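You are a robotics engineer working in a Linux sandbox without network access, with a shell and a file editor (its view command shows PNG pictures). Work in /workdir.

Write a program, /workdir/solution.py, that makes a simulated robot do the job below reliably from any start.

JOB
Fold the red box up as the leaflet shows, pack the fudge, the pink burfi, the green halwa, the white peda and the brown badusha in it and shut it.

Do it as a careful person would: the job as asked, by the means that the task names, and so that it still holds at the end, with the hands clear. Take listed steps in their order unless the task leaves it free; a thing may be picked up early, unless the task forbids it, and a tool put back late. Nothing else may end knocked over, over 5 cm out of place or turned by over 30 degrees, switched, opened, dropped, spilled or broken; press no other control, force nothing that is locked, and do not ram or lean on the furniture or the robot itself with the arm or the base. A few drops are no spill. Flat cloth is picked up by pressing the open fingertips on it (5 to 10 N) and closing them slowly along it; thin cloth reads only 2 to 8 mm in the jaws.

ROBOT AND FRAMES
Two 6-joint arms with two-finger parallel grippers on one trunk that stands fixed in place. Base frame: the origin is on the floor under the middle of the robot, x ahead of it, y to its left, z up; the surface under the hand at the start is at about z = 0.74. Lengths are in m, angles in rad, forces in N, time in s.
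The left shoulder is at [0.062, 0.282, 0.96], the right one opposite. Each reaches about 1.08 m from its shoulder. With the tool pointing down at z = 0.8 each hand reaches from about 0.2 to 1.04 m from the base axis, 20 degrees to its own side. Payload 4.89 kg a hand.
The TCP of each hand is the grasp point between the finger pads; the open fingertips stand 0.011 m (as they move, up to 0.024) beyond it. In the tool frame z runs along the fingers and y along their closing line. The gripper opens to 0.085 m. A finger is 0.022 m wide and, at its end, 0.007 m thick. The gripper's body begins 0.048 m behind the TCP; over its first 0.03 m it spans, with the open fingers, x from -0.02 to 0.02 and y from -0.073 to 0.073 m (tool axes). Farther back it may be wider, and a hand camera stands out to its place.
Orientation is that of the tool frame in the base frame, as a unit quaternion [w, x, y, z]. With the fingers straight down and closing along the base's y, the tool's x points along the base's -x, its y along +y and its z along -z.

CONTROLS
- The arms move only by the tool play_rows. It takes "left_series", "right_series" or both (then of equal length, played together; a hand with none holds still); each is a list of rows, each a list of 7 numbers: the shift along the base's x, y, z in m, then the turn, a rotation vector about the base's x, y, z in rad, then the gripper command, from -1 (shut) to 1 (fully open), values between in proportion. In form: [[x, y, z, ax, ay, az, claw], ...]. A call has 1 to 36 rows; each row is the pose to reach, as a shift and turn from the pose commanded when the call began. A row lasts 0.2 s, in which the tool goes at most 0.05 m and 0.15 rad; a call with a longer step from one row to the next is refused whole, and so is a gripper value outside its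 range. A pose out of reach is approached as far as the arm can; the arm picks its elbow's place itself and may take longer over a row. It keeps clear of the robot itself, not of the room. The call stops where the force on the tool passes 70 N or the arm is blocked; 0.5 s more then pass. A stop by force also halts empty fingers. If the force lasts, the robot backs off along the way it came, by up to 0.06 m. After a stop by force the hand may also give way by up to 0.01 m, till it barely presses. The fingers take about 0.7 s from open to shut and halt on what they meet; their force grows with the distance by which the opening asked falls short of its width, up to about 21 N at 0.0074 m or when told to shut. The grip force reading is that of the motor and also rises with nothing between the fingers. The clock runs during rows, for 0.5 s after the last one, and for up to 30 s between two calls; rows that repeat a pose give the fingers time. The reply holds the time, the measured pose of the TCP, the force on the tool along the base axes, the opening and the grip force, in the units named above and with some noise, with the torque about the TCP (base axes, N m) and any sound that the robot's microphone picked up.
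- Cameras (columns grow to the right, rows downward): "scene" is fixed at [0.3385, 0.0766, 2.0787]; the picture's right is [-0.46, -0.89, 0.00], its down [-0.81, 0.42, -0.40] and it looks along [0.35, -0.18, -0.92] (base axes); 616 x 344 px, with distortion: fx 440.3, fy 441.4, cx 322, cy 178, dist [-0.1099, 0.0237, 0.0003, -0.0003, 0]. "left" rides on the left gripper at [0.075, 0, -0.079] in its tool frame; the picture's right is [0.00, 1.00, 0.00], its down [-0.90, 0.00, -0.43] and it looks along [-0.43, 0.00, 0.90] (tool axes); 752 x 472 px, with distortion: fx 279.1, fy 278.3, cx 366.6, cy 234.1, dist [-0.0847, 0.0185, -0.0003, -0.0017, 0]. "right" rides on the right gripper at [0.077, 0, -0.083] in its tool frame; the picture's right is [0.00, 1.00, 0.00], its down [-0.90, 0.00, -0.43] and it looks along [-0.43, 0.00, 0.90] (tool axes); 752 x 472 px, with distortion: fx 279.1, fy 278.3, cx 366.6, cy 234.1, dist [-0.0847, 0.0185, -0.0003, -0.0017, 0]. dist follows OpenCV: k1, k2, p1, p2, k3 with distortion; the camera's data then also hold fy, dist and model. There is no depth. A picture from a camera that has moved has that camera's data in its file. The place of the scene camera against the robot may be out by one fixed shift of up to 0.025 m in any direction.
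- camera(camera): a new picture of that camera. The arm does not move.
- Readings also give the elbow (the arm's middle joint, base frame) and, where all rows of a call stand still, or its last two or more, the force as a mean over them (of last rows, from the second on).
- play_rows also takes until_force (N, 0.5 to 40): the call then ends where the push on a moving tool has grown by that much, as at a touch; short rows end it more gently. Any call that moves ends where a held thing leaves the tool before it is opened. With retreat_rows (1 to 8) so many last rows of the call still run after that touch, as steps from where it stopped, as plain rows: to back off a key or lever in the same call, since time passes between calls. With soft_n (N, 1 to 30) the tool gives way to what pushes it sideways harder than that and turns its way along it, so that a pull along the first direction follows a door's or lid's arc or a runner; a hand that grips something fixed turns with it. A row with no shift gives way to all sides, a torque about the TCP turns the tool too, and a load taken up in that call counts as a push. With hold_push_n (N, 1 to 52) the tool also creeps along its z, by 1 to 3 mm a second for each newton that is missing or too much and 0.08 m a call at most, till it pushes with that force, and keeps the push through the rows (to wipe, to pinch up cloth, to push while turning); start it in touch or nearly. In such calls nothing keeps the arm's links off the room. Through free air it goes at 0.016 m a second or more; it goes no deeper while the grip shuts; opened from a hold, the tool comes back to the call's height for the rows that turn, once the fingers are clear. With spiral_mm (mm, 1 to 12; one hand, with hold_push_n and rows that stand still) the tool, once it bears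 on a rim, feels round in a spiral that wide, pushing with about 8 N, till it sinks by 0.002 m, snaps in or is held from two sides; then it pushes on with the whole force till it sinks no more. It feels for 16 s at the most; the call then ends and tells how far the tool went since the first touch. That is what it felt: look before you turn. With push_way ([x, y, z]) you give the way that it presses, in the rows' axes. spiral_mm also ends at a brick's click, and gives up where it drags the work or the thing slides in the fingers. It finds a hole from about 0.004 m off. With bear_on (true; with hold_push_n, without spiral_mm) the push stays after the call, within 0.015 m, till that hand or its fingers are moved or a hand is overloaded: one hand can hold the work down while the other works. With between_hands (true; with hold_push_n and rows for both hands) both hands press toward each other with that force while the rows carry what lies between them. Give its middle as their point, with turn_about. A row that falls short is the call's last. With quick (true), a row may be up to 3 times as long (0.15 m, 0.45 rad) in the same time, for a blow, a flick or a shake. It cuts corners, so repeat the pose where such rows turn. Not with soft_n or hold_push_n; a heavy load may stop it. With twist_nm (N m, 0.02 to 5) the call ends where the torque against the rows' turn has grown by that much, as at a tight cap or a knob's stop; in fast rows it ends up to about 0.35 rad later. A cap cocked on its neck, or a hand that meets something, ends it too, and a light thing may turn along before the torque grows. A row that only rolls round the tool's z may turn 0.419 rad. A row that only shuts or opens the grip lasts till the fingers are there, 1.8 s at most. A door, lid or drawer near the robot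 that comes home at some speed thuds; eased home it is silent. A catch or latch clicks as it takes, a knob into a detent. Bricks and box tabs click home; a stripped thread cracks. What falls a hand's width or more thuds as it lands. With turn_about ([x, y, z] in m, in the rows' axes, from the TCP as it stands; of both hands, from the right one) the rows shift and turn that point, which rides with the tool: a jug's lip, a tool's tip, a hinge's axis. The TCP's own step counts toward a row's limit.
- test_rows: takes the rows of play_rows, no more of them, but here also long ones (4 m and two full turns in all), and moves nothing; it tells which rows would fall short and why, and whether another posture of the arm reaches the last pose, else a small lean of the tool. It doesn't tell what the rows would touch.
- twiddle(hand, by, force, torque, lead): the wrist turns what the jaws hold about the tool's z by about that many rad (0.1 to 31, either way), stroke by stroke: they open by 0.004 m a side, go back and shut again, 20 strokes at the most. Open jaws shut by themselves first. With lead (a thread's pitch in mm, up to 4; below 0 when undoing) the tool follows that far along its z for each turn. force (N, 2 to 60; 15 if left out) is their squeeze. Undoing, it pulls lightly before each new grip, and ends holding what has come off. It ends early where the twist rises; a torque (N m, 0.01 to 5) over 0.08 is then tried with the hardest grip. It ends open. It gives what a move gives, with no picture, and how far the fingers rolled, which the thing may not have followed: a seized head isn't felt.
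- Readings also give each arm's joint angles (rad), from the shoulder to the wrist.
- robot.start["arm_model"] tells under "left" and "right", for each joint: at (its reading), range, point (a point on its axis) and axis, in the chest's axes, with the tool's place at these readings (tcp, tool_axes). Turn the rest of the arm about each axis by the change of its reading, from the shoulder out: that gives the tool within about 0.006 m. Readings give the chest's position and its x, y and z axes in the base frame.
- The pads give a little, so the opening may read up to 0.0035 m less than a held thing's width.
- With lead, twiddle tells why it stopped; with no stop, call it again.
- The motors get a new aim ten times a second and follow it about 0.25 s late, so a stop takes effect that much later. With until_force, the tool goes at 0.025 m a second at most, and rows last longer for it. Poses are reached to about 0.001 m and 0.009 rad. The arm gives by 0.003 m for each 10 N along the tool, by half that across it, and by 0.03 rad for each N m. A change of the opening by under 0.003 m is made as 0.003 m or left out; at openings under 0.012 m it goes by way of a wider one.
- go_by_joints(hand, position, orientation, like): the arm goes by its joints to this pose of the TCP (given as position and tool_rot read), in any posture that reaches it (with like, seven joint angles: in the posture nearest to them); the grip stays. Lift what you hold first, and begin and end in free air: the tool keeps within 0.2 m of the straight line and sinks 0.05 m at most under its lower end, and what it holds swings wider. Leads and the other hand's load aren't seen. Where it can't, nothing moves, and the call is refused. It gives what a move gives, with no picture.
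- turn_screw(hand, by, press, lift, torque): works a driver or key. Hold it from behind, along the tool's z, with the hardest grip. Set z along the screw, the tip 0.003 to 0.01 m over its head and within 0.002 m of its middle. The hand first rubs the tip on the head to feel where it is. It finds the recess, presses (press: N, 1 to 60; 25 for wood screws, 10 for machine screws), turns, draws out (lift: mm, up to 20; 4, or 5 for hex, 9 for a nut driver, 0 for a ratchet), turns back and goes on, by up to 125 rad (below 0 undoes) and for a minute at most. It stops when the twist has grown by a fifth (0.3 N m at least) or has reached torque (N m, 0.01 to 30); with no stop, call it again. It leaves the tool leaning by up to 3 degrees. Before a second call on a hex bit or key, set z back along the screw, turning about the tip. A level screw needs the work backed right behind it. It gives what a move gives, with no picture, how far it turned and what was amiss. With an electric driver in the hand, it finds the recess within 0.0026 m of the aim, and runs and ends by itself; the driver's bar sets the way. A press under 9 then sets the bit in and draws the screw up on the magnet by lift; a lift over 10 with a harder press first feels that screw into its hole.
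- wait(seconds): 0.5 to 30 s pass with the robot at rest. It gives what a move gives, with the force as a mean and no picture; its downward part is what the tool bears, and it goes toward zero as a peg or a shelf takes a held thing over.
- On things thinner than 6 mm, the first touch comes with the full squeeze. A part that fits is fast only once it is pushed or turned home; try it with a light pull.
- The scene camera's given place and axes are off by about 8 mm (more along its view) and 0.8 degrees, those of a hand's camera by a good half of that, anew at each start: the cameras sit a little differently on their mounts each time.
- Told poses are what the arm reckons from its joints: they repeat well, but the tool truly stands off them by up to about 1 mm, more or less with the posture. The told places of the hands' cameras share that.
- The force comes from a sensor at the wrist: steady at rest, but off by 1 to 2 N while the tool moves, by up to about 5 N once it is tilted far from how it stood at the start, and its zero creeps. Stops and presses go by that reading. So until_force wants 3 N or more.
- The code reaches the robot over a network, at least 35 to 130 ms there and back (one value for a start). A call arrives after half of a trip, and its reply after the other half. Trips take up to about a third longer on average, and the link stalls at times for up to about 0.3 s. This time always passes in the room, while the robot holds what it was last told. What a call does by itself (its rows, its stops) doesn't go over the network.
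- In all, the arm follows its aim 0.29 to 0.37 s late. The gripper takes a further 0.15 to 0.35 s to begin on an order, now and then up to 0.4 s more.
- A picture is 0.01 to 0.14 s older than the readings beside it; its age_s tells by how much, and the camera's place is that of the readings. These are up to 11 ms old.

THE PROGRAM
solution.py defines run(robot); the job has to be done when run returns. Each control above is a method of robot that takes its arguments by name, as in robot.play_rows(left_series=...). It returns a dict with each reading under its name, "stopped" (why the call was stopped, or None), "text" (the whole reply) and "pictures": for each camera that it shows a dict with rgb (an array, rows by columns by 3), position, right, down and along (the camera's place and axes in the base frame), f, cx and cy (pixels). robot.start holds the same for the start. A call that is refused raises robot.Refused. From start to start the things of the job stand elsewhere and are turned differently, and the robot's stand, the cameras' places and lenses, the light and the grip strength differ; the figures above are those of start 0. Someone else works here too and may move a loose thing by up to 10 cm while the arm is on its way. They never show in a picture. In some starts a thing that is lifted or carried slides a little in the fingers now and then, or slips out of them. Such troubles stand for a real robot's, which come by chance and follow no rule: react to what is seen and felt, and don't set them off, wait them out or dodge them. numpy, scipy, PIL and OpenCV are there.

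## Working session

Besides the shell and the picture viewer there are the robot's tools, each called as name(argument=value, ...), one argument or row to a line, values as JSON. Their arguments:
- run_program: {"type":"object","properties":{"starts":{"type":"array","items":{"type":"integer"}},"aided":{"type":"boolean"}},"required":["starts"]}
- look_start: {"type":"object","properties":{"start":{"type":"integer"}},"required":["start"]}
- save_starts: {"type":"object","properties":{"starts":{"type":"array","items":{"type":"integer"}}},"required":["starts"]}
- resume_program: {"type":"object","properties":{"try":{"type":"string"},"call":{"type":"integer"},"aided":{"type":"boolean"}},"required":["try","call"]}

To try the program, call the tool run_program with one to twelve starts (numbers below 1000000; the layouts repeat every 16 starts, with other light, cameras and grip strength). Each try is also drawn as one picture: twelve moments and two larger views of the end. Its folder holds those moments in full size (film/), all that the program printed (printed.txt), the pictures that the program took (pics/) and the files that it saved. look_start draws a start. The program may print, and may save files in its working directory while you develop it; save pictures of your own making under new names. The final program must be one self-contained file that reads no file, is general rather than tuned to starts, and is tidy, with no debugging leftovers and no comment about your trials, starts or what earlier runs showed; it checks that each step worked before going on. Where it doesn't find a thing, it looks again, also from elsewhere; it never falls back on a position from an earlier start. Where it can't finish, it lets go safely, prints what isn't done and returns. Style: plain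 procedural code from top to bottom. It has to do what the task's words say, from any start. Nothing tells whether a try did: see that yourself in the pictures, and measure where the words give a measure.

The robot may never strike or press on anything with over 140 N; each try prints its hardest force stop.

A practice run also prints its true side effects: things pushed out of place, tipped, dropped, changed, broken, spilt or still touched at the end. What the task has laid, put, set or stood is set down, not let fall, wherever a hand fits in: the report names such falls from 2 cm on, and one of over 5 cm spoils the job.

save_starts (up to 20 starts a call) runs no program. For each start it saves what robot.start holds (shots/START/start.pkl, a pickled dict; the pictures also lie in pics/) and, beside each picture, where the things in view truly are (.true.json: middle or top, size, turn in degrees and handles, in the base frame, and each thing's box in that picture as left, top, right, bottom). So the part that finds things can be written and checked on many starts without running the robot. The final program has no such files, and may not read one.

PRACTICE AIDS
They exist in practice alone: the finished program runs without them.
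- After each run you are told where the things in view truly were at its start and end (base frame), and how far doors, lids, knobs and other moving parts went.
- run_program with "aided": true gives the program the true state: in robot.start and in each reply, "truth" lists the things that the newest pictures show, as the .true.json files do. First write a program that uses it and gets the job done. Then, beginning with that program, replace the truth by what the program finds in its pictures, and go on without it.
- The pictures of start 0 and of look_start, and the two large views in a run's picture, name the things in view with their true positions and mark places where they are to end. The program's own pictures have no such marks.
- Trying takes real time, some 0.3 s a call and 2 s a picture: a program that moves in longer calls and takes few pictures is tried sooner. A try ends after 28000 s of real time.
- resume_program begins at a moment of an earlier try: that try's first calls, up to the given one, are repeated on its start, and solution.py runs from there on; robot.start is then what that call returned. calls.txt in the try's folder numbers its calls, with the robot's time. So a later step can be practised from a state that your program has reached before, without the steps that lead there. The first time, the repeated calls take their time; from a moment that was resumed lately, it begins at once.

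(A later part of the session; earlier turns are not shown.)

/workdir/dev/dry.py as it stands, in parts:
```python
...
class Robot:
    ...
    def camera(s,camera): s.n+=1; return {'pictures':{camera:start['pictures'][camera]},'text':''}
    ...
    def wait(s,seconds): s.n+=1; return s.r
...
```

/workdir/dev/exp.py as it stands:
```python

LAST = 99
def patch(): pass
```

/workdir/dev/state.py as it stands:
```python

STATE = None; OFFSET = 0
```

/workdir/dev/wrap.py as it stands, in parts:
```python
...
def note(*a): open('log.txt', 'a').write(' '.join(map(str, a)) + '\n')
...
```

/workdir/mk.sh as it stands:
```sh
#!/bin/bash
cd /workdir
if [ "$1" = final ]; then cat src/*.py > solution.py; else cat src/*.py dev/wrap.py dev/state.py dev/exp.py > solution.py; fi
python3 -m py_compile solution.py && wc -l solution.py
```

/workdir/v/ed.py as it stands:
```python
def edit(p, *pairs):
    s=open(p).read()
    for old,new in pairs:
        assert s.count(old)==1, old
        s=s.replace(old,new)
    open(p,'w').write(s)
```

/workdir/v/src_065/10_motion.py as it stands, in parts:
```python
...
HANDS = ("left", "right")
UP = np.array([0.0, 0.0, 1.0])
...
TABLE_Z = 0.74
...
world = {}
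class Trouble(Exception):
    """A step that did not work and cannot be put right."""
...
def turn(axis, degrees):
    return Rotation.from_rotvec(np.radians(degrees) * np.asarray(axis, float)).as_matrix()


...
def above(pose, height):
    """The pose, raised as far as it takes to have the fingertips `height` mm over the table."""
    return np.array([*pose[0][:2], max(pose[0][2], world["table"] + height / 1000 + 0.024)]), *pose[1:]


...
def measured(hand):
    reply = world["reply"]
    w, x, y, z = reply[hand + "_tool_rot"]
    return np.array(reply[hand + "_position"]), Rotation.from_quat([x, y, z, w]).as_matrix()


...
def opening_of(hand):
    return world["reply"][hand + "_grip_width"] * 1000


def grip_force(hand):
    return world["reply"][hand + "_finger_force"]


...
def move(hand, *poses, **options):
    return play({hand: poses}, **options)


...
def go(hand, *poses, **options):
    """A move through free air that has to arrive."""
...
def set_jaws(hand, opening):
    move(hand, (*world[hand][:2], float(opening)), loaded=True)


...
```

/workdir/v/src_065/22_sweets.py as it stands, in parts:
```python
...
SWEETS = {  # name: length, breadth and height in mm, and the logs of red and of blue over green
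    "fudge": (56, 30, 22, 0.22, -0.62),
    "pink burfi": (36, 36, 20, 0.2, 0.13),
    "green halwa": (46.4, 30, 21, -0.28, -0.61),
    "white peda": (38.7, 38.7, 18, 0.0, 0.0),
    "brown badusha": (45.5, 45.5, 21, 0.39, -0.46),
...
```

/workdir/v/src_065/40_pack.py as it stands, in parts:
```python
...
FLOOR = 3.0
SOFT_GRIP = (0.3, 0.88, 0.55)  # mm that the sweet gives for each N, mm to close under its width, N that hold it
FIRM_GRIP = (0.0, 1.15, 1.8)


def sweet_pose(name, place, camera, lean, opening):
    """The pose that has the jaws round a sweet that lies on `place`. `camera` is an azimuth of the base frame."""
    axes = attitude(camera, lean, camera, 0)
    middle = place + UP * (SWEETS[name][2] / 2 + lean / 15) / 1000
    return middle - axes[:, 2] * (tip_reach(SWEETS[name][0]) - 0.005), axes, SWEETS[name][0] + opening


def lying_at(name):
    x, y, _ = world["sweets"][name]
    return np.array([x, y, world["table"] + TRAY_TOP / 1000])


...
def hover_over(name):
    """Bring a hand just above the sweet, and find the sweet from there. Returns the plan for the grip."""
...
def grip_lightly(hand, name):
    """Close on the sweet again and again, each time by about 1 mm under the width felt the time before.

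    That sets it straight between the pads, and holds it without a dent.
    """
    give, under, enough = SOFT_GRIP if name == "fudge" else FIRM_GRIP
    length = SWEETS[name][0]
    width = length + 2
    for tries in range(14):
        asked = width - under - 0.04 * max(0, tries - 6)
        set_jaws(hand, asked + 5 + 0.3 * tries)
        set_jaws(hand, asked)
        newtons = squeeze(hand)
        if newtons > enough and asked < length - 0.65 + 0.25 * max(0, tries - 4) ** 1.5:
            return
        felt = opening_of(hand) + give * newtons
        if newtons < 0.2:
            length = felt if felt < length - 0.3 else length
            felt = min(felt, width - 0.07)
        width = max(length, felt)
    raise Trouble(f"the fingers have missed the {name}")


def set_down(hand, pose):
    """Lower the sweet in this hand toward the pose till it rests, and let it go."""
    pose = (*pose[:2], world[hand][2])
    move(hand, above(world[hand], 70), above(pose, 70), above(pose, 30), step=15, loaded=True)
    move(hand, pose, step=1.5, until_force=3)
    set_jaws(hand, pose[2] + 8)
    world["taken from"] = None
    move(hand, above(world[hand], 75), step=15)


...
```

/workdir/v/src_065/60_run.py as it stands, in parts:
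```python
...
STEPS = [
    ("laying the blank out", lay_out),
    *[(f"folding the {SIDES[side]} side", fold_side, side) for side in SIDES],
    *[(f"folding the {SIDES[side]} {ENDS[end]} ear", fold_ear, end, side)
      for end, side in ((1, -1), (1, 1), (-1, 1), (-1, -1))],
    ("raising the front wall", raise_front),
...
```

```bash
cd /workdir && sed -n '560,695p' runs/065_start49/calls.txt | awk '{printf "%s:%s:%s ", $1,$2,substr($4,1,1)}'; echo; ls runs/065_start49/pics/*.png | tail -60 | xargs -n1 basename | tr '\n' ' '; ls runs/065_start49 runs/065_start49/film; grep -c camera runs/065_start49/calls.txt; cat runs/065_start49/pics/$(ls runs/065_start49/pics | grep json | tail -1); sed -n 422,450p runs/068_start49/log.txt | cut -c1-150
```

```text
560:872.6:p 561:876.3:p 562:876.3:c 563:876.5:c 564:876.6:c 565:882.3:p 566:885.0:p 567:885.1:c 568:885.2:c 569:886.7:p 570:889.6:p 571:891.0:p 572:892.3:p 573:893.4:w 574:894.5:w 575:895.6:w 576:896.9:p 577:898.0:p 578:899.1:w 579:900.2:w 580:901.3:w 581:902.4:p 582:905.6:p 583:906.7:w 584:907.8:w 585:908.9:w 586:910.8:p 587:911.9:w 588:913.0:w 589:914.1:w 590:915.1:w 591:916.2:w 592:917.4:w 593:919.5:p 594:921.6:p 595:921.8:c 596:921.9:c 597:922.0:c 598:924.3:p 599:925.2:p 600:925.3:c 601:925.4:c 602:925.5:c 603:929.8:p 604:932.5:p 605:932.6:c 606:932.9:c 607:934.2:p 608:937.1:p 609:938.4:p 610:939.8:p 611:940.8:w 612:941.9:w 613:943.0:w 614:944.1:p 615:945.6:p 616:946.7:w 617:947.8:w 618:948.9:w 619:950.0:p 620:952.3:p 621:953.4:w 622:954.5:w 623:955.6:w 624:956.3:p 625:957.5:w 626:958.5:w 627:959.6:w 628:962.0:p 629:965.9:p 630:967.2:p 631:968.9:p 632:971.1:p 633:973.9:p 634:974.2:c 635:974.3:c 636:974.4:c 637:977.7:p 638:978.6:p 639:978.7:c 640:978.8:c 641:978.9:c 642:983.4:p 643:986.1:p 644:986.2:c 645:986.4:c 646:987.8:p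 647:990.8:p 648:992.1:p 649:993.4:p 650:994.5:w 651:995.6:w 652:996.7:w 653:998.0:p 654:999.1:p 655:1000.2:w 656:1001.3:w 657:1002.4:w 658:1003.7:p 659:1004.8:p 660:1005.9:w 661:1007.0:w 662:1008.1:w 663:1009.2:p 664:1010.3:p 665:1011.4:w 666:1012.5:w 667:1013.6:w 668:1014.9:p 669:1016.2:p 670:1017.3:w 671:1018.4:w 672:1019.7:w 673:1021.2:p 674:1022.5:p 675:1023.7:w 676:1024.8:w 677:1025.8:w 678:1029.4:p 679:1030.5:w 680:1031.6:w 681:1032.7:w 682:1032.8:c 683:1032.9:c 684:1033.0:c 685:1035.5:p 686:1039.2:p 687:1040.5:p 688:1042.2:p 689:1042.3:c 690:1042.4:c 691:1042.5:c 692:1045.1:p 693:1045.2:c 694:1045.3:c 695:1045.4:c 
488_right.png 489_scene.png 492_left.png 493_right.png 494_scene.png 497_left.png 498_scene.png 536_left.png 537_right.png 538_scene.png 543_left.png 544_right.png 545_scene.png 548_left.png 549_right.png 550_scene.png 553_left.png 554_scene.png 581_left.png 582_right.png 583_scene.png 588_left.png 589_right.png 590_scene.png 593_left.png 594_right.png 595_scene.png 598_left.png 599_scene.png 626_left.png 627_right.png 628_scene.png 631_left.png 632_right.png 633_scene.png 636_left.png 637_scene.png 665_left.png 666_right.png 667_scene.png 670_left.png 671_right.png 672_scene.png 675_left.png 676_scene.png 713_left.png 714_right.png 715_scene.png 720_left.png 721_right.png 722_scene.png 724_left.png 725_right.png 726_scene.png 733_left.png 734_right.png 735_scene.png 746_left.png 747_right.png 748_scene.png runs/065_start49:
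calls.txt
film
film.png
pics
printed.txt
solution.py

runs/065_start49/film:
00_0s.png
01_106s.png
02_267s.png
03_429s.png
04_607s.png
05_681s.png
06_754s.png
07_861s.png
08_926s.png
09_986s.png
10_1045s.png
11_1099s.png
218
{"position": [0.4413, -0.2943, 1.742], "right": [0.0839, -0.9965, 0.0], "down": [-0.913, -0.0769, -0.4007], "along": [0.3993, 0.0336, -0.9162], "f": 440.3, "cx": 322.0, "cy": 178.0, "fy": 441.4, "dist": [-0.1099, 0.0237, 0.0003, -0.0003, 0], "model": "radial", "age_s": 0.092}STEP 22 pack_sweet brown badusha call 559 cpu 59
560 t867 stand_back<stand_back l(2.1 -42.5 243.2) F(0.6 0.7 -0.2) w45.5 g0.0 r(300.6 -39.0 239.8) F(0.1 0.0 0.6) 
561 t871 stand_back<stand_back l(-341.0 -31.3 356.3) F(0.9 0.6 0.0) r(100.1 13.5 355.5) F(0.7 0.7 0.4) 
  SWEET fudge err(-0.5 -0.1 y0) at(3 -0 14 t0) burfi err(0.3 -0.5 y0) at(52 1 13 t0) halwa err(0.0 -1.0 y1) at(-46 -1 13 t0)  peda err(-0.4 1.3 y0) at
565 t876 park<hover_over r(299.5 -39.8 239.9) F(0.2 0.4 0.5) 
566 t880 hover_over<pack_sweet l(-169.6 -1.9 63.9) F(1.4 0.0 -0.3) w57.1 g0.1 
  SWEET dusha err(-0.1 0.0 y0) at(-170 -2 14 t0) 
569 t881 pack_sweet<persist l(-169.6 -1.9 63.9) F(1.3 -0.5 -0.7) w57.1 g0.1 
570 t884 pack_sweet<persist l(-169.2 -1.5 13.4) F(0.7 0.9 0.3) w57.1 g0.0 
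571 t886 set_jaws<grip_lightly l(-170.3 -0.7 12.1) F(0.8 0.7 0.7) w51.3 g0.0 
572 t887 set_jaws<grip_lightly l(-170.1 -0.6 11.2) F(1.3 0.5 0.7) w46.4 g0.0 
  SQ 46.4>46.4/0.0
576 t892 set_jaws<grip_lightly l(-170.3 -0.7 12.0) F(1.0 0.7 0.7) w50.5 g0.0 
577 t893 set_jaws<grip_lightly l(-170.1 -0.5 11.0) F(1.2 0.7 0.7) w45.5 g0.9 
  SQ 45.2>45.5/0.6
581 t897 set_jaws<grip_lightly l(-170.1 -0.8 12.0) F(0.9 0.7 0.8) w50.5 g0.1 
582 t898 set_jaws<grip_lightly l(-170.1 -0.6 11.0) F(1.0 0.8 0.7) w45.5 g1.6 
  SQ 44.4>45.5/1.6
586 t903 set_jaws<grip_lightly l(-170.1 -0.8 12.0) F(1.0 0.8 0.7) w50.5 g0.1 
587 t904 set_jaws<grip_lightly l(-170.1 -0.6 11.0) F(1.1 1.0 0.7) w45.5 g1.9 
  SQ 44.4>45.5/1.9
591 t911 pack_sweet<persist l(1.7 43.6 74.6) F(1.2 -0.0 -0.5) w45.5 g2.1 
  SQ 44.4>45.5/2.0
  LOOK n440 s0.048 err(1.1 -0.8 y-0.5) WT 84/92 IW 96/87 FLAP 53/44 
598 t917 set_down<pack_sweet l(1.7 43.5 33.4) F(1.0 0.5 -0.1) w45.5 g1.4 
599 t921 set_down<pack_sweet l(1.9 43.5 12.0) F(1.4 -0.4 -0.1) w45.5 g2.1 
600 t922 set_jaws<set_down l(1.9 43.2 13.3) F(1.7 -0.2 0.0) w52.5 g0.2 
601 t924 set_down<pack_sweet l(1.9 43.5 80.5) F(1.8 0.8 -0.4) w52.5 g0.1 
  SWEET dusha err(-2.0 0.0 y0) at(2 43 13 t0) 
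```

```bash
cd /workdir && python3 - <<'EOF'
import cv2,numpy as np
P='runs/065_start49/pics/'
ims=[cv2.imread(P+n)[60:400,150:600] for n in ('598_left.png','626_left.png','636_left.png','665_left.png','675_left.png','713_left.png')]
cv2.imwrite('/tmp/o.png',np.vstack([np.hstack(ims[:3]),np.hstack(ims[3:])]))
EOF
cat > solution.py <<'EOF'
import numpy as np
def run(robot):
    print(robot.start['text'][:900])
    r=robot.camera(camera='left')
    for t in r['truth']:
        if 'badusha' in t['name']: print(t['centre'],t['tilt'])
EOF
```

```text
(no output)
```

View /tmp/o.png

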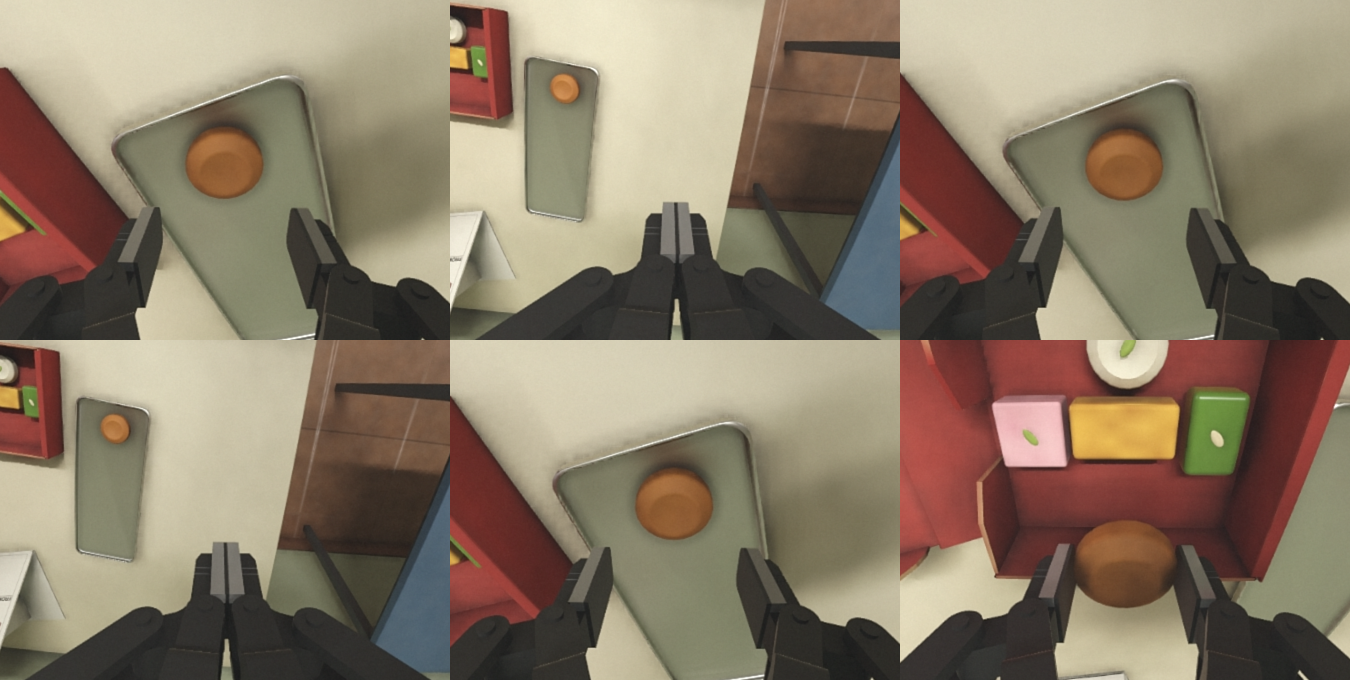

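resume_program(
  try="065_start49",
  call=586,
  aided=true,
)

```text
start 49: the program ran to its end; ended at 911 s after 1 calls; force stops 0; side effects: wr badusha was dropped, not set down; brown badusha was let fall 5 cm into its place; picture: runs/069_start49/film.png
truly, at the start (base frame, m): red box middle [0.839, -0.295, 0.741], turned -170.0 degrees; fudge middle [1.007, -0.049, 0.755], turned 81.0 degrees; red box inside top [0.839, -0.297, 0.743], turned -170.0 degrees; pink burfi middle [0.951, -0.044, 0.754], turned 74.0 degrees; green halwa middle [0.898, -0.027, 0.754], turned 80.0 degrees; white peda middle [0.842, -0.021, 0.753], turned 78.0 degrees; brown badusha middle [0.788, -0.004, 0.754], turned 78.0 degrees; red box right front ear middle [0.72, -0.206, 0.741], turned to -0.0 degrees (shut 90.0, open 0.0); red box right side middle [0.738, -0.312, 0.741], turned to -0.0 degrees (shut 90.0, open 0.0); red box right back ear middle [0.756, -0.418, 0.741], turned to 0.0 degrees (shut 90.0, open 0.0); red box front wall middle [0.821, -0.189, 0.741], turned to -0.0 degrees (shut 90.0, open 0.0); red box wall top middle [0.816, -0.161, 0.741], turned to -0.0 degrees (shut 90.0, open 0.0); red box inner wall middle [0.811, -0.133, 0.741], turned to 0.0 degrees (shut 90.0, open 0.0)
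truly, at the end (base frame, m): red box middle [0.74, -0.169, 0.741], turned 171.0 degrees; fudge middle [0.738, -0.171, 0.754], turned 82.0 degrees; red box inside top [0.74, -0.171, 0.743], turned 171.0 degrees; pink burfi middle [0.733, -0.221, 0.753], turned -9.0 degrees; green halwa middle [0.747, -0.123, 0.753], turned -8.0 degrees; white peda middle [0.698, -0.164, 0.752], turned 100.0 degrees; brown badusha middle [0.79, 0.001, 0.754], turned 77.0 degrees; red box wall top middle [0.752, -0.092, 0.792], turned to 92.6 degrees (shut 90.0, open 0.0); red box front wall middle [0.752, -0.088, 0.767], turned to 89.5 degrees (shut 90.0, open 0.0); red box left front ear middle [0.799, -0.099, 0.767], turned to 89.6 degrees (shut 90.0, open 0.0); red box inner wall middle [0.751, -0.095, 0.767], turned to 86.6 degrees (shut 90.0, open 0.0); red box right front ear middle [0.705, -0.084, 0.767], turned to 89.6 degrees (shut 90.0, open 0.0); steel sweet tray middle [0.896, -0.029, 0.745], turned 78.0 degrees; red box lid flap middle [0.699, -0.431, 0.864], turned to 40.4 degrees (shut 90.0, open 0.0); red box left side middle [0.816, -0.181, 0.767], turned to 89.7 degrees (shut 90.0, open 0.0); red box right side middle [0.664, -0.157, 0.767], turned to 89.7 degrees (shut 90.0, open 0.0)
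truly, parts that move: red box right front ear turns from 90 (shut) to 0 (open) degrees: -0 at the start, -28.2 to 153.7 on the way, 89.6 at the end; red box right side turns from 90 (shut) to 0 (open) degrees: -0 at the start, -0 to 147.7 on the way, 89.7 at the end; red box right back ear turns from 90 (shut) to 0 (open) degrees: 0 at the start, -28.1 to 172 on the way, 91.2 at the end; red box front wall turns from 90 (shut) to 0 (open) degrees: -0 at the start, -0.1 to 90.7 on the way, 89.5 at the end; red box wall top turns from 90 (shut) to 0 (open) degrees: -0 at the start, -0.1 to 93.9 on the way, 92.6 at the end; red box inner wall turns from 90 (shut) to 0 (open) degrees: 0 at the start, 0 to 133.7 on the way, 86.6 at the end; red box back wall turns from 90 (shut) to 0 (open) degrees: -0 at the start, -1 to 30.7 on the way, 30.7 at the end; red box left side turns from 90 (shut) to 0 (open) degrees: -0 at the start, -0 to 145.5 on the way, 89.7 at the end
clock: 910.8
left_position: [0.7838, -0.0373, 0.8348]
left_tool_rot: [0.078, 0.206, 0.975, -0.013]
left_ft_force: [0.4, -0.7, -0.5]
left_torque: [0.1, 0.08, -0.01]
left_grip_width: 0.0447
left_finger_force: 0.0
left_joint angles: [0.408, 0.951, 0.0, 1.009, 2.119, 1.576, -0.009]
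left_elbow: [0.375, 0.276, 1.207]
right_position: [0.655, -0.4558, 1.004]
right_tool_rot: [0.001, 0.075, 0.997, -0.002]
right_ft_force: [0.4, -0.6, 0.2]
right_torque: [0.07, 0.08, 0.0]
right_grip_width: 0.0
right_finger_force: 17.7
right_joint angles: [-0.286, 0.26, 0.0, 1.635, 1.895, 1.574, -0.134]
right_elbow: [0.167, -0.4441, 1.3711]
left joints allow a turn about the tool's z of: [2.967, -2.967]
chest position: [-0.0002, 0.0001, 0.9602]
chest axes: [[1.0, 0.0001, 0.0], [-0.0001, 1.0, 0.0], [0.0, 0.0, 1.0]]
stopped in row 7 (left hand): the held thing left the tool; the commanded pose is now the measured one
[0.79, 0.001, 0.754] 0
```

```bash
cd /workdir && ./mk.sh; python3 - <<'EOF'
import glob,re
tot=0
for r in sorted(glob.glob('/workdir/runs/05[3-6]_start*')+glob.glob('/workdir/runs/06[58]_start*')):
    L=[l.split() for l in open(r+'/calls.txt') if l.strip()]
    s=''.join(l[3][0] for l in L)
    print(r[-11:],[len(m.group())//5 for m in re.finditer('(ppwww)+',s)],end='; ')
EOF
grep -h "slipped" runs/05*/log.txt | sort | uniq -c
```

```text
1592 solution.py
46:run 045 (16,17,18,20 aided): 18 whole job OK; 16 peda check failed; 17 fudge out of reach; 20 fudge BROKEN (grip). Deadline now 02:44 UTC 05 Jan
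47:FUDGE is the only soft sweet: 0.5mm/N, dents (=broken) when asked ~52.3; keep reading >=54.3. others rigid. peda false positive on table next to box.
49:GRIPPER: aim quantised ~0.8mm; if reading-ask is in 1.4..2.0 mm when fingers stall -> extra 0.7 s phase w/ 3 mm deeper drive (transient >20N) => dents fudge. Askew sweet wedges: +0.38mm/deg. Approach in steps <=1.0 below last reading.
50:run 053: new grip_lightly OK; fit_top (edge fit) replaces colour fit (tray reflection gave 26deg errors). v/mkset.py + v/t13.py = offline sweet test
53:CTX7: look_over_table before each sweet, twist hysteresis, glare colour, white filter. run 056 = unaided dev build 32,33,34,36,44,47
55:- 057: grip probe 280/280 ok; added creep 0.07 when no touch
053_start19 [4, 4, 8, 8, 8, 6, 8, 8, 6, 8, 4, 3, 4, 6, 3, 3]; /053_start8 [3, 4, 3, 4, 7, 6, 8, 3, 6, 8, 3, 3, 3, 3, 6, 6]; 054_start19 [4, 3, 4, 5, 3]; 054_start21 [3, 3, 4, 4, 3]; 054_start22 [3, 4, 4, 5, 3]; 054_start23 [3, 4, 4, 5, 3]; 054_start24 [4, 3, 4, 3, 3]; 054_start25 [4, 3, 4, 5, 3]; 055_start26 [3, 4, 4, 3, 3]; 055_start27 [5, 4, 5, 4, 3]; 055_start28 [3, 3, 5, 3, 5]; 055_start29 [3, 3, 4, 3, 3]; 055_start30 [4, 3, 4, 4, 4]; 055_start31 [3, 4, 3]; 056_start32 [10, 10, 10, 10]; 056_start33 [3, 4, 4, 3, 5]; 056_start34 [3, 3, 4, 3, 3]; 056_start36 [4, 5, 3, 3, 4]; 056_start44 [4, 3, 3, 3, 7]; 056_start47 [3, 3, 4, 3, 5]; 065_start48 []; 065_start49 [4, 4, 6, 4, 3, 3, 6]; 065_start50 [5, 3, 4, 4, 3]; 065_start51 [4, 3, 4, 3, 3]; 065_start52 [4, 4, 3, 4, 3]; 065_start53 [4, 3, 4, 3, 3]; 065_start54 [5, 4, 3, 3, 3]; 065_start55 [6, 3, 4, 3, 7]; 068_start48 [3, 3, 4, 3, 3]; 068_start49 [4, 3, 6, 4, 4]; 
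```

```bash
cd /workdir && cat > v/probe_slip.py <<'EOF'

def run(robot):
    world.update({"robot": robot, "reply": robot.start, "table": TABLE_Z, "heard": "", "box": (0.74, -0.169, -99.0)})
    world.update({hand: (*measured(hand), opening_of(hand)) for hand in HANDS})
    h = "left"; P0 = world[h]; f = open("log.txt", "w")
    def where():
        for t in robot.camera(camera="left")["truth"]:
            if "badusha" in t["name"]: return np.array(t["centre"])
    c0 = where(); P = P0
    for rep in range(4):
        for asked in (44.3, 44.1, 44.5, 43.7, 43.2, 42.7):
            set_jaws(h, 50.5); t = world["reply"]["clock"]; set_jaws(h, asked)
            line = "%.1f dt%.1f w%.1f " % (asked, world["reply"]["clock"] - t, opening_of(h))
            line += str([robot.wait(seconds=0.5)["left_finger_force"] for _ in range(3)])
            g = world[h]
            top = above(g, 70); far = (top[0] + [0, -0.04, 0], turn(UP, 20) @ top[1], top[2])
            s = move(h, above(g, 42), above(g, 42), top, far, top, step=20, loaded=True)
            line += " %s " % (s and world["reply"]["text"].split("\n")[-1][:60]) + str([robot.wait(seconds=0.5)["left_finger_force"] for _ in range(2)])
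            move(h, above(g, 25), step=15, loaded=True); move(h, g, step=1.5, until_force=3); set_jaws(h, 57)
            if s:
                move(h, above(world[h], 70)); c = where(); line += " off %s" % np.round((c - c0) * 1000)
                P = (P0[0] + (c - c0) * [1, 1, 0], P0[1], 57.0); move(h, above(P, 70), P, step=8)
            f.write(line + "\n"); f.flush()
EOF
cat src/10_motion.py v/probe_slip.py > solution.py
```

```text
(no output)
```

resume_program(
  try="065_start49",
  call=581,
  aided=true,
)

```text
start 49: the program ran to its end; ended at 1294 s after 265 calls; force stops 0; side effects: wr badusha was dropped, not set down; brown badusha was let fall 6 cm into its place; picture: runs/070_start49/film.png
truly, at the start (base frame, m): red box middle [0.839, -0.295, 0.741], turned -170.0 degrees; fudge middle [1.007, -0.049, 0.755], turned 81.0 degrees; red box inside top [0.839, -0.297, 0.743], turned -170.0 degrees; pink burfi middle [0.951, -0.044, 0.754], turned 74.0 degrees; green halwa middle [0.898, -0.027, 0.754], turned 80.0 degrees; white peda middle [0.842, -0.021, 0.753], turned 78.0 degrees; brown badusha middle [0.788, -0.004, 0.754], turned 78.0 degrees; red box right front ear middle [0.72, -0.206, 0.741], turned to -0.0 degrees (shut 90.0, open 0.0); red box right side middle [0.738, -0.312, 0.741], turned to -0.0 degrees (shut 90.0, open 0.0); red box right back ear middle [0.756, -0.418, 0.741], turned to 0.0 degrees (shut 90.0, open 0.0); red box front wall middle [0.821, -0.189, 0.741], turned to -0.0 degrees (shut 90.0, open 0.0); red box wall top middle [0.816, -0.161, 0.741], turned to -0.0 degrees (shut 90.0, open 0.0); red box inner wall middle [0.811, -0.133, 0.741], turned to 0.0 degrees (shut 90.0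, open 0.0)
truly, at the end (base frame, m): red box middle [0.74, -0.169, 0.741], turned 171.0 degrees; fudge middle [0.738, -0.171, 0.754], turned 82.0 degrees; red box inside top [0.74, -0.171, 0.743], turned 171.0 degrees; pink burfi middle [0.733, -0.221, 0.753], turned -9.0 degrees; green halwa middle [0.747, -0.123, 0.753], turned -8.0 degrees; white peda middle [0.698, -0.164, 0.752], turned 100.0 degrees; brown badusha middle [0.792, -0.009, 0.754], turned 83.0 degrees; red box front wall middle [0.752, -0.088, 0.767], turned to 89.5 degrees (shut 90.0, open 0.0); red box wall top middle [0.752, -0.092, 0.792], turned to 92.6 degrees (shut 90.0, open 0.0); red box left front ear middle [0.799, -0.099, 0.767], turned to 89.6 degrees (shut 90.0, open 0.0); red box inner wall middle [0.751, -0.095, 0.767], turned to 86.6 degrees (shut 90.0, open 0.0); steel sweet tray middle [0.896, -0.029, 0.745], turned 78.0 degrees; red box lid flap middle [0.699, -0.431, 0.864], turned to 40.4 degrees (shut 90.0, open 0.0); red box left side middle [0.816, -0.181, 0.767], turned to 89.7 degrees (shut 90.0, open 0.0); red box right side middle [0.664, -0.157, 0.767], turned to 89.7 degrees (shut 90.0, open 0.0); red box right lid wing middle [0.64, -0.341, 0.824], turned to 89.8 degrees (shut 90.0, open 0.0)
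truly, parts that move: red box right front ear turns from 90 (shut) to 0 (open) degrees: -0 at the start, -28.2 to 153.7 on the way, 89.6 at the end; red box right side turns from 90 (shut) to 0 (open) degrees: -0 at the start, -0 to 147.7 on the way, 89.7 at the end; red box right back ear turns from 90 (shut) to 0 (open) degrees: 0 at the start, -28.1 to 172 on the way, 91.2 at the end; red box front wall turns from 90 (shut) to 0 (open) degrees: -0 at the start, -0.1 to 90.7 on the way, 89.5 at the end; red box wall top turns from 90 (shut) to 0 (open) degrees: -0 at the start, -0.1 to 93.9 on the way, 92.6 at the end; red box inner wall turns from 90 (shut) to 0 (open) degrees: 0 at the start, 0 to 133.7 on the way, 86.6 at the end; red box back wall turns from 90 (shut) to 0 (open) degrees: -0 at the start, -1 to 30.7 on the way, 30.7 at the end; red box left side turns from 90 (shut) to 0 (open) degrees: -0 at the start, -0 to 145.5 on the way, 89.7 at the end
```

```bash
cd /workdir && cat runs/070_start49/log.txt; ./mk.sh
```

```text
44.3 dt2.3 w45.5 [2.6, 3.0, 2.8] None [3.0, 2.9]
44.1 dt2.1 w45.5 [3.3, 3.3, 3.0] None [2.6, 2.6]
44.5 dt1.1 w45.5 [2.5, 2.5, 2.5] None [2.5, 2.0]
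43.7 dt1.4 w45.5 [4.6, 3.8, 4.3] None [4.1, 4.5]
43.2 dt1.3 w45.5 [6.5, 6.0, 6.8] None [6.1, 6.0]
42.7 dt1.1 w45.5 [7.9, 8.5, 8.4] None [8.3, 8.2]
44.3 dt2.6 w45.5 [1.6, 1.5, 1.7] None [2.0, 1.9]
44.1 dt1.9 w45.5 [2.8, 2.7, 2.3] None [2.8, 2.9]
44.5 dt1.1 w45.5 [2.7, 1.9, 2.6] None [2.7, 2.6]
43.7 dt1.1 w45.5 [4.2, 4.0, 3.1] None [3.8, 3.6]
43.2 dt1.4 w45.5 [4.7, 5.0, 4.3] None [3.8, 4.6]
42.7 dt1.1 w45.5 [8.2, 7.8, 7.8] None [7.8, 8.0]
44.3 dt2.4 w46.1 [14.8, 0.6, 21.9] None [0.0, 0.1]
44.1 dt1.4 w44.1 [0.1, 0.1, 0.2] None [0.0, 0.1]
44.5 dt1.3 w44.7 [0.1, 0.1, 0.1] None [0.0, 0.1]
43.7 dt1.3 w44.1 [0.6, 0.1, 0.2] None [0.0, 0.1]
43.2 dt1.3 w43.2 [0.2, 0.0, 0.5] None [0.0, 0.0]
42.7 dt1.4 w42.9 [0.0, 0.0, 0.1] None [0.0, 0.1]
44.3 dt1.3 w44.1 [0.0, 0.0, 0.1] None [0.2, 0.1]
44.1 dt1.4 w44.1 [0.1, 0.1, 0.0] None [0.0, 0.0]
44.5 dt1.4 w44.7 [0.2, 0.0, 0.0] None [0.1, 0.2]
43.7 dt1.3 w44.1 [0.0, 0.0, 0.1] None [0.1, 0.0]
43.2 dt1.4 w42.9 [0.0, 0.0, 0.1] None [0.0, 0.0]
42.7 dt1.3 w43.2 [0.0, 0.0, 0.0] None [0.1, 0.0]
1592 solution.py
```

```bash
cd /workdir; awk '/^STATE = /{f=1} f' runs/057_start19/solution.py | cut -c1-200; sed -n 1,22p src/22_sweets.py
```

```text
STATE = None; OFFSET = 0

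LAST = 99
def patch(): pass
def probe():
    global squeeze, set_jaws
    name = 'fudge'
    hand, camera, lean = hover_over(name)
    rng = np.random.default_rng(1); rec = []; _sj = set_jaws; last = {}
    def set_jaws(h, o):
        t0 = world['reply']['clock']; _sj(h, o); last['s'] = '!' if world['reply']['stopped'] else ''
        last['t'] = world['reply']['clock'] - last.get('c', 0); last['c'] = world['reply']['clock']
    def squeeze(h):
        f = _squeeze(h); rec.append('%.2f>%.1f/%.1f%s%s' % (world[h][2], opening_of(h), f, '(%.1fs)' % last['t'] if last['t'] > 1.75 else '', last['s'])); return f
    p0 = lying_at(name)
    go(hand, above(sweet_pose(name, p0, camera, lean, 12), 58))
    for i in range(70):
        rec.clear()
        grip = sweet_pose(name, p0 + np.array([*rng.uniform(-1, 1, 2), 0]) / 1000, camera + rng.uniform(-1, 1), lean, 12)
        move(hand, grip, step=5)
        try: grip_lightly(hand, name)
        except Trouble: rec.append('MISSED')
        p, A, o = world[hand]; u = p + UP * 0.012
        s = move(hand, (u, A, o), (u + UP * 0.02, A, o), (u, A, o), step=20, loaded=True)
        note('note', i, *rec, '| %.1f' % _squeeze(hand), 'LEFT' if s else '')
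        move(hand, (p, A, o), step=4); _sj(hand, 66)
    raise Done
STEPS[0] = ('probe', probe)


# ---------------------------------------------------------------- the sweets and the table

SWEETS = {  # name: length, breadth and height in mm, and the logs of red and of blue over green
    "fudge": (56, 30, 22, 0.22, -0.62),
    "pink burfi": (36, 36, 20, 0.2, 0.13),
    "green halwa": (46.4, 30, 21, -0.28, -0.61),
    "white peda": (38.7, 38.7, 18, 0.0, 0.0),
    "brown badusha": (45.5, 45.5, 21, 0.39, -0.46),
}
ROUND = ("white peda", "brown badusha")
GLOSSY = ("green halwa",)
TRAY_TOP = 4.0


def colour_gap(view, name):
    """How far each pixel's colour lies from this sweet's, which glare may have made paler."""
    shades = np.outer([1, 0.55] if name in GLOSSY else [1], SWEETS[name][3:]).tolist()
    return np.minimum.reduce([np.hypot((view["warm"] - warm) / 0.14, (view["blue"] - blue) / (0.1 + 0.4 * abs(blue)))
                              for warm, blue in shades])
```

```bash
cd /workdir && cat > /tmp/e.py <<'EOF'
exec(open('/workdir/v/ed.py').read())
edit('/workdir/src/40_pack.py',
('''SOFT_GRIP = (0.3, 0.88, 0.55)  # mm that the sweet gives for each N, mm to close under its width, N that hold it
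FIRM_GRIP = (0.0, 1.15, 1.8)
''','''SOFT = ("fudge",)
'''),
('''    """Close on the sweet again and again, each time by about 1 mm under the width felt the time before.
''','''    """Close on a soft sweet again and again, each time by about 1 mm under the width felt the time before.
'''),
('''    give, under, enough = SOFT_GRIP if name == "fudge" else FIRM_GRIP
''','''    give, under, enough = 0.3, 0.88, 0.55  # mm that it gives for each N, mm to close under its width, N that hold it
'''),
('''def set_down(hand, pose):
''','''def grip_steadily(hand, name):
    """Close on a firm sweet by so much under its width that the jaws come to rest on it with about 6 N."""
    width = SWEETS[name][0]
    for _ in range(4):
        set_jaws(hand, width + 4)
        set_jaws(hand, width - 2.4)
        if squeeze(hand) > 3 and -0.35 < opening_of(hand) - width < 0.8:
            return
        width = opening_of(hand)
    raise Trouble(f"the fingers have missed the {name}")


def set_down(hand, pose):
'''),
('''    grip_lightly(hand, name)
    world.update''','''    if name in SOFT:
        grip_lightly(hand, name)
    else:
        grip_steadily(hand, name)
    world.update'''))
EOF
python3 /tmp/e.py; cat > dev/exp.py <<'EOF'

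LAST = 99
def patch(): pass
def probe():
    global squeeze, set_jaws
    rng = np.random.default_rng(1); rec = []; _sj = set_jaws; last = {}
    def set_jaws(h, o):
        _sj(h, o); last['s'] = '!' if world['reply']['stopped'] else ''
        last['t'] = world['reply']['clock'] - last.get('c', 0); last['c'] = world['reply']['clock']
    def squeeze(h):
        f = [world["robot"].wait(seconds=0.5)[h + "_finger_force"] for _ in range(3)]
        rec.append('%.2f>%.1f/%.1f%s%s%s' % (world[h][2], opening_of(h), np.mean(f), 'HUNT' if np.ptp(f) > 2 else '', '(%.1fs)' % last['t'] if last['t'] > 1.85 else '', last['s'])); return np.mean(f)
    for name in list(SWEETS)[1:]:
        hand, camera, lean = hover_over(name)
        p0 = lying_at(name)
        go(hand, above(sweet_pose(name, p0, camera, lean, 12), 58))
        for i in range(20):
            rec.clear()
            grip = sweet_pose(name, p0 + np.array([*rng.uniform(-1, 1, 2), 0]) / 1000, camera + rng.uniform(-1.5, 1.5), lean, 12)
            move(hand, grip, step=5)
            try: grip_steadily(hand, name)
            except Trouble: rec.append('MISSED')
            p, A, o = world[hand]; u = p + UP * 0.012
            s = move(hand, (u, A, o), (u + UP * 0.03, turn(UP, 10) @ A, o), (u, A, o), step=20, loaded=True)
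            note('note', name[-5:], i, *rec, '| %.1f' % grip_force(hand), 'LEFT' if s else '')
            move(hand, (p, A, o), step=4); _sj(hand, o + 10)
    raise Done
STEPS[0] = ('probe', probe)
EOF
./mk.sh
```

```text
1631 solution.py
```

run_program(
  starts=[19,24,44],
  aided=true,
)

```text
start 19: the program ran to its end; ended at 1118 s after 836 calls; force stops 0; side effects: none; picture: runs/071_start19/film.png
truly, at the start (base frame, m): red box middle [0.792, -0.128, 0.741], turned -160.0 degrees; fudge middle [0.74, 0.254, 0.755], turned -111.0 degrees; red box inside top [0.793, -0.13, 0.743], turned -160.0 degrees; pink burfi middle [0.794, 0.237, 0.754], turned -118.0 degrees; green halwa middle [0.843, 0.208, 0.754], turned -112.0 degrees; white peda middle [0.896, 0.191, 0.753], turned -114.0 degrees; brown badusha middle [0.945, 0.163, 0.754], turned -114.0 degrees; red box right side middle [0.696, -0.163, 0.741], turned to -0.0 degrees (shut 90.0, open 0.0); red box right front ear middle [0.659, -0.062, 0.741], turned to -0.0 degrees (shut 90.0, open 0.0); red box right back ear middle [0.733, -0.263, 0.741], turned to 0.0 degrees (shut 90.0, open 0.0); red box front wall middle [0.755, -0.027, 0.741], turned to -0.0 degrees (shut 90.0, open 0.0); red box wall top middle [0.745, 0.0, 0.741], turned to -0.0 degrees (shut 90.0, open 0.0); red box back wall middle [0.829, -0.229, 0.741], turned to -0.0 degrees (shut 90.0, open 0.0); red box inner wall middle [0.735, 0.027, 0.741], turned to 0.0 degrees (shut 90.0, open 0.0); red box right lid wing middle [0.779, -0.359, 0.741], turned to 0.0 degrees (shut 90.0, open 0.0); steel sweet tray middle [0.845, 0.211, 0.745], turned -114.0 degrees
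truly, at the end (base frame, m): red box middle [0.792, -0.128, 0.741], turned -160.0 degrees; fudge middle [0.74, 0.254, 0.755], turned -111.0 degrees; red box inside top [0.793, -0.13, 0.743], turned -160.0 degrees; pink burfi middle [0.799, 0.241, 0.754], turned -119.0 degrees; green halwa middle [0.847, 0.213, 0.754], turned -113.0 degrees; white peda middle [0.897, 0.197, 0.753], turned -114.0 degrees; brown badusha middle [0.947, 0.17, 0.754], turned -113.0 degrees; steel sweet tray middle [0.845, 0.211, 0.745], turned -114.0 degrees; red box left front ear middle [0.851, 0.008, 0.741], turned to -0.0 degrees (shut 90.0, open 0.0); red box inner wall middle [0.735, 0.027, 0.741], turned to 0.0 degrees (shut 90.0, open 0.0); red box lid flap middle [0.898, -0.416, 0.741], turned to 0.0 degrees (shut 90.0, open 0.0); red box wall top middle [0.745, 0.0, 0.741], turned to -0.0 degrees (shut 90.0, open 0.0); red box left side middle [0.888, -0.093, 0.741], turned to -0.0 degrees (shut 90.0, open 0.0); red box front wall middle [0.755, -0.027, 0.741], turned to -0.0 degrees (shut 90.0, open 0.0); red box lid middle [0.864, -0.324, 0.741], turned to 0.0 degrees (shut 90.0, open 0.0); red box right lid wing middle [0.779, -0.359, 0.741], turned to 0.0 degrees (shut 90.0, open 0.0)
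truly, parts that move: red box right side turns from 90 (shut) to 0 (open) degrees: -0 at the start, -0 to -0 on the way, -0 at the end; red box right front ear turns from 90 (shut) to 0 (open) degrees: -0 at the start, -0 to -0 on the way, -0 at the end; red box right back ear turns from 90 (shut) to 0 (open) degrees: 0 at the start, 0 to 0 on the way, 0 at the end; red box front wall turns from 90 (shut) to 0 (open) degrees: -0 at the start, -0 to -0 on the way, -0 at the end; red box wall top turns from 90 (shut) to 0 (open) degrees: -0 at the start, -0 to -0 on the way, -0 at the end; red box back wall turns from 90 (shut) to 0 (open) degrees: -0 at the start, -0 to -0 on the way, -0 at the end; red box inner wall turns from 90 (shut) to 0 (open) degrees: 0 at the start, 0 to 0 on the way, 0 at the end; red box right lid wing turns from 90 (shut) to 0 (open) degrees: 0 at the start, 0 to 0 on the way, 0 at the end

start 24: the program ran to its end; ended at 1109 s after 865 calls; force stops 0; side effects: none; picture: runs/071_start24/film.png
truly, at the start (base frame, m): red box middle [0.656, -0.122, 0.741], turned 161.0 degrees; fudge middle [0.68, 0.396, 0.755], turned -152.0 degrees; red box inside top [0.656, -0.123, 0.743], turned 161.0 degrees; pink burfi middle [0.709, 0.347, 0.754], turned -159.0 degrees; green halwa middle [0.727, 0.294, 0.754], turned -153.0 degrees; white peda middle [0.755, 0.245, 0.753], turned -155.0 degrees; brown badusha middle [0.773, 0.192, 0.754], turned -155.0 degrees; red box front wall middle [0.692, -0.021, 0.741], turned to -0.0 degrees (shut 90.0, open 0.0); red box right side middle [0.56, -0.088, 0.741], turned to -0.0 degrees (shut 90.0, open 0.0); red box right front ear middle [0.596, 0.013, 0.741],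 turned to -0.0 degrees (shut 90.0, open 0.0); red box wall top middle [0.702, 0.007, 0.741], turned to -0.0 degrees (shut 90.0, open 0.0); red box inner wall middle [0.711, 0.033, 0.741], turned to 0.0 degrees (shut 90.0, open 0.0); red box left side middle [0.753, -0.156, 0.741], turned to -0.0 degrees (shut 90.0, open 0.0); red box back wall middle [0.621, -0.223, 0.741], turned to -0.0 degrees (shut 90.0, open 0.0); red box left front ear middle [0.788, -0.054, 0.741], turned to -0.0 degrees (shut 90.0, open 0.0); red box right back ear middle [0.525, -0.189, 0.741], turned to 0.0 degrees (shut 90.0, open 0.0)
truly, at the end (base frame, m): red box middle [0.656, -0.122, 0.741], turned 161.0 degrees; red box inside top [0.656, -0.123, 0.743], turned 161.0 degrees; pink burfi middle [0.712, 0.35, 0.754], turned -160.0 degrees; green halwa middle [0.73, 0.297, 0.754], turned -153.0 degrees; white peda middle [0.758, 0.247, 0.753], turned -161.0 degrees; brown badusha middle [0.773, 0.197, 0.754], turned -155.0 degrees; steel sweet tray middle [0.73, 0.294, 0.745], turned -155.0 degrees; red box inner wall middle [0.711, 0.033, 0.741], turned to 0.0 degrees (shut 90.0, open 0.0); red box wall top middle [0.702, 0.007, 0.741], turned to -0.0 degrees (shut 90.0, open 0.0); red box front wall middle [0.692, -0.021, 0.741], turned to -0.0 degrees (shut 90.0, open 0.0); red box left front ear middle [0.788, -0.054, 0.741], turned to -0.0 degrees (shut 90.0, open 0.0); red box right front ear middle [0.596, 0.013, 0.741], turned to -0.0 degrees (shut 90.0, open 0.0); red box lid flap middle [0.555, -0.411, 0.741], turned to 0.0 degrees (shut 90.0, open 0.0); red box lid middle [0.587, -0.319, 0.741], turned to 0.0 degrees (shut 90.0, open 0.0); red box right lid wing middle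 [0.499, -0.292, 0.741], turned to 0.0 degrees (shut 90.0, open 0.0); red box left lid wing middle [0.672, -0.353, 0.741], turned to 0.0 degrees (shut 90.0, open 0.0)
truly, parts that move: red box front wall turns from 90 (shut) to 0 (open) degrees: -0 at the start, -0 to -0 on the way, -0 at the end; red box right side turns from 90 (shut) to 0 (open) degrees: -0 at the start, -0 to -0 on the way, -0 at the end; red box right front ear turns from 90 (shut) to 0 (open) degrees: -0 at the start, -0 to -0 on the way, -0 at the end; red box wall top turns from 90 (shut) to 0 (open) degrees: -0 at the start, -0 to -0 on the way, -0 at the end; red box inner wall turns from 90 (shut) to 0 (open) degrees: 0 at the start, 0 to 0 on the way, 0 at the end; red box left side turns from 90 (shut) to 0 (open) degrees: -0 at the start, -0 to -0 on the way, -0 at the end; red box back wall turns from 90 (shut) to 0 (open) degrees: -0 at the start, -0 to -0 on the way, -0 at the end; red box left front ear turns from 90 (shut) to 0 (open) degrees: -0 at the start, -0 to -0 on the way, -0 at the end

start 44: the program ran to its end; ended at 2134 s after 1586 calls; force stops 0; side effects: none; picture: runs/071_start44/film.png
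truly, at the start (base frame, m): red box middle [0.823, -0.153, 0.741], turned -160.0 degrees; fudge middle [0.887, 0.328, 0.755], turned 151.0 degrees; red box inside top [0.823, -0.154, 0.743], turned -160.0 degrees; pink burfi middle [0.863, 0.277, 0.754], turned 144.0 degrees; green halwa middle [0.829, 0.233, 0.754], turned 150.0 degrees; white peda middle [0.804, 0.182, 0.753], turned 148.0 degrees; brown badusha middle [0.77, 0.137, 0.754], turned 148.0 degrees; red box right front ear middle [0.69, -0.087, 0.741], turned to -0.0 degrees (shut 90.0, open 0.0); red box right side middle [0.727, -0.188, 0.741], turned to -0.0 degrees (shut 90.0, open 0.0); steel sweet tray middle [0.831, 0.23, 0.745], turned 148.0 degrees; red box front wall middle [0.786, -0.052, 0.741], turned to -0.0 degrees (shut 90.0, open 0.0); red box wall top middle [0.776, -0.025, 0.741], turned to -0.0 degrees (shut 90.0, open 0.0); red box right back ear middle [0.764, -0.288, 0.741], turned to 0.0 degrees (shut 90.0, open 0.0); red box inner wall middle [0.766, 0.002, 0.741], turned to 0.0 degrees (shut 90.0, open 0.0)
truly, at the end (base frame, m): red box middle [0.823, -0.153, 0.741], turned -160.0 degrees; fudge middle [0.887, 0.328, 0.755], turned 151.0 degrees; red box inside top [0.823, -0.154, 0.743], turned -160.0 degrees; pink burfi middle [0.855, 0.27, 0.754], turned 146.0 degrees; green halwa middle [0.825, 0.226, 0.754], turned 151.0 degrees; white peda middle [0.805, 0.181, 0.753], turned 148.0 degrees; brown badusha middle [0.77, 0.137, 0.754], turned 148.0 degrees; red box right back ear middle [0.764, -0.288, 0.741], turned to 0.0 degrees (shut 90.0, open 0.0); steel sweet tray middle [0.831, 0.23, 0.745], turned 148.0 degrees; red box right side middle [0.727, -0.188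, 0.741], turned to -0.0 degrees (shut 90.0, open 0.0); red box back wall middle [0.86, -0.253, 0.741], turned to -0.0 degrees (shut 90.0, open 0.0); red box right lid wing middle [0.811, -0.384, 0.741], turned to 0.0 degrees (shut 90.0, open 0.0); red box inner wall middle [0.766, 0.002, 0.741], turned to 0.0 degrees (shut 90.0, open 0.0); red box lid middle [0.896, -0.349, 0.741], turned to 0.0 degrees (shut 90.0, open 0.0); red box right front ear middle [0.69, -0.087, 0.741], turned to -0.0 degrees (shut 90.0, open 0.0); red box wall top middle [0.776, -0.025, 0.741], turned to -0.0 degrees (shut 90.0, open 0.0)
truly, parts that move: red box right front ear turns from 90 (shut) to 0 (open) degrees: -0 at the start, -0 to -0 on the way, -0 at the end; red box right side turns from 90 (shut) to 0 (open) degrees: -0 at the start, -0 to -0 on the way, -0 at the end; red box front wall turns from 90 (shut) to 0 (open) degrees: -0 at the start, -0 to -0 on the way, -0 at the end; red box wall top turns from 90 (shut) to 0 (open) degrees: -0 at the start, -0 to -0 on the way, -0 at the end; red box right back ear turns from 90 (shut) to 0 (open) degrees: 0 at the start, 0 to 0 on the way, 0 at the end; red box inner wall turns from 90 (shut) to 0 (open) degrees: 0 at the start, 0 to 0 on the way, 0 at the end; red box back wall turns from 90 (shut) to 0 (open) degrees: -0 at the start, -0 to -0 on the way, -0 at the end; red box right lid wing turns from 90 (shut) to 0 (open) degrees: 0 at the start, 0 to 0 on the way, 0 at the end
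Stopped, since the right hand did not get to its place (out of reach). Not done: probe, folding the near side, folding the far side, folding the near back ear, folding the far back ear, folding the far front ear, folding the near front ear, raising the front wall, rolling the inner wall over, locking the inner wall, drawing the box to the tray, folding the lid's near wing, folding the lid's far wing, folding the lid's flap, setting the near back ear, setting the far back ear, raising the back wall, pressing the front wall home, packing the fudge, packing the pink burfi, packing the green halwa, packing the white peda, packing the brown badusha, shutting the lid.
```

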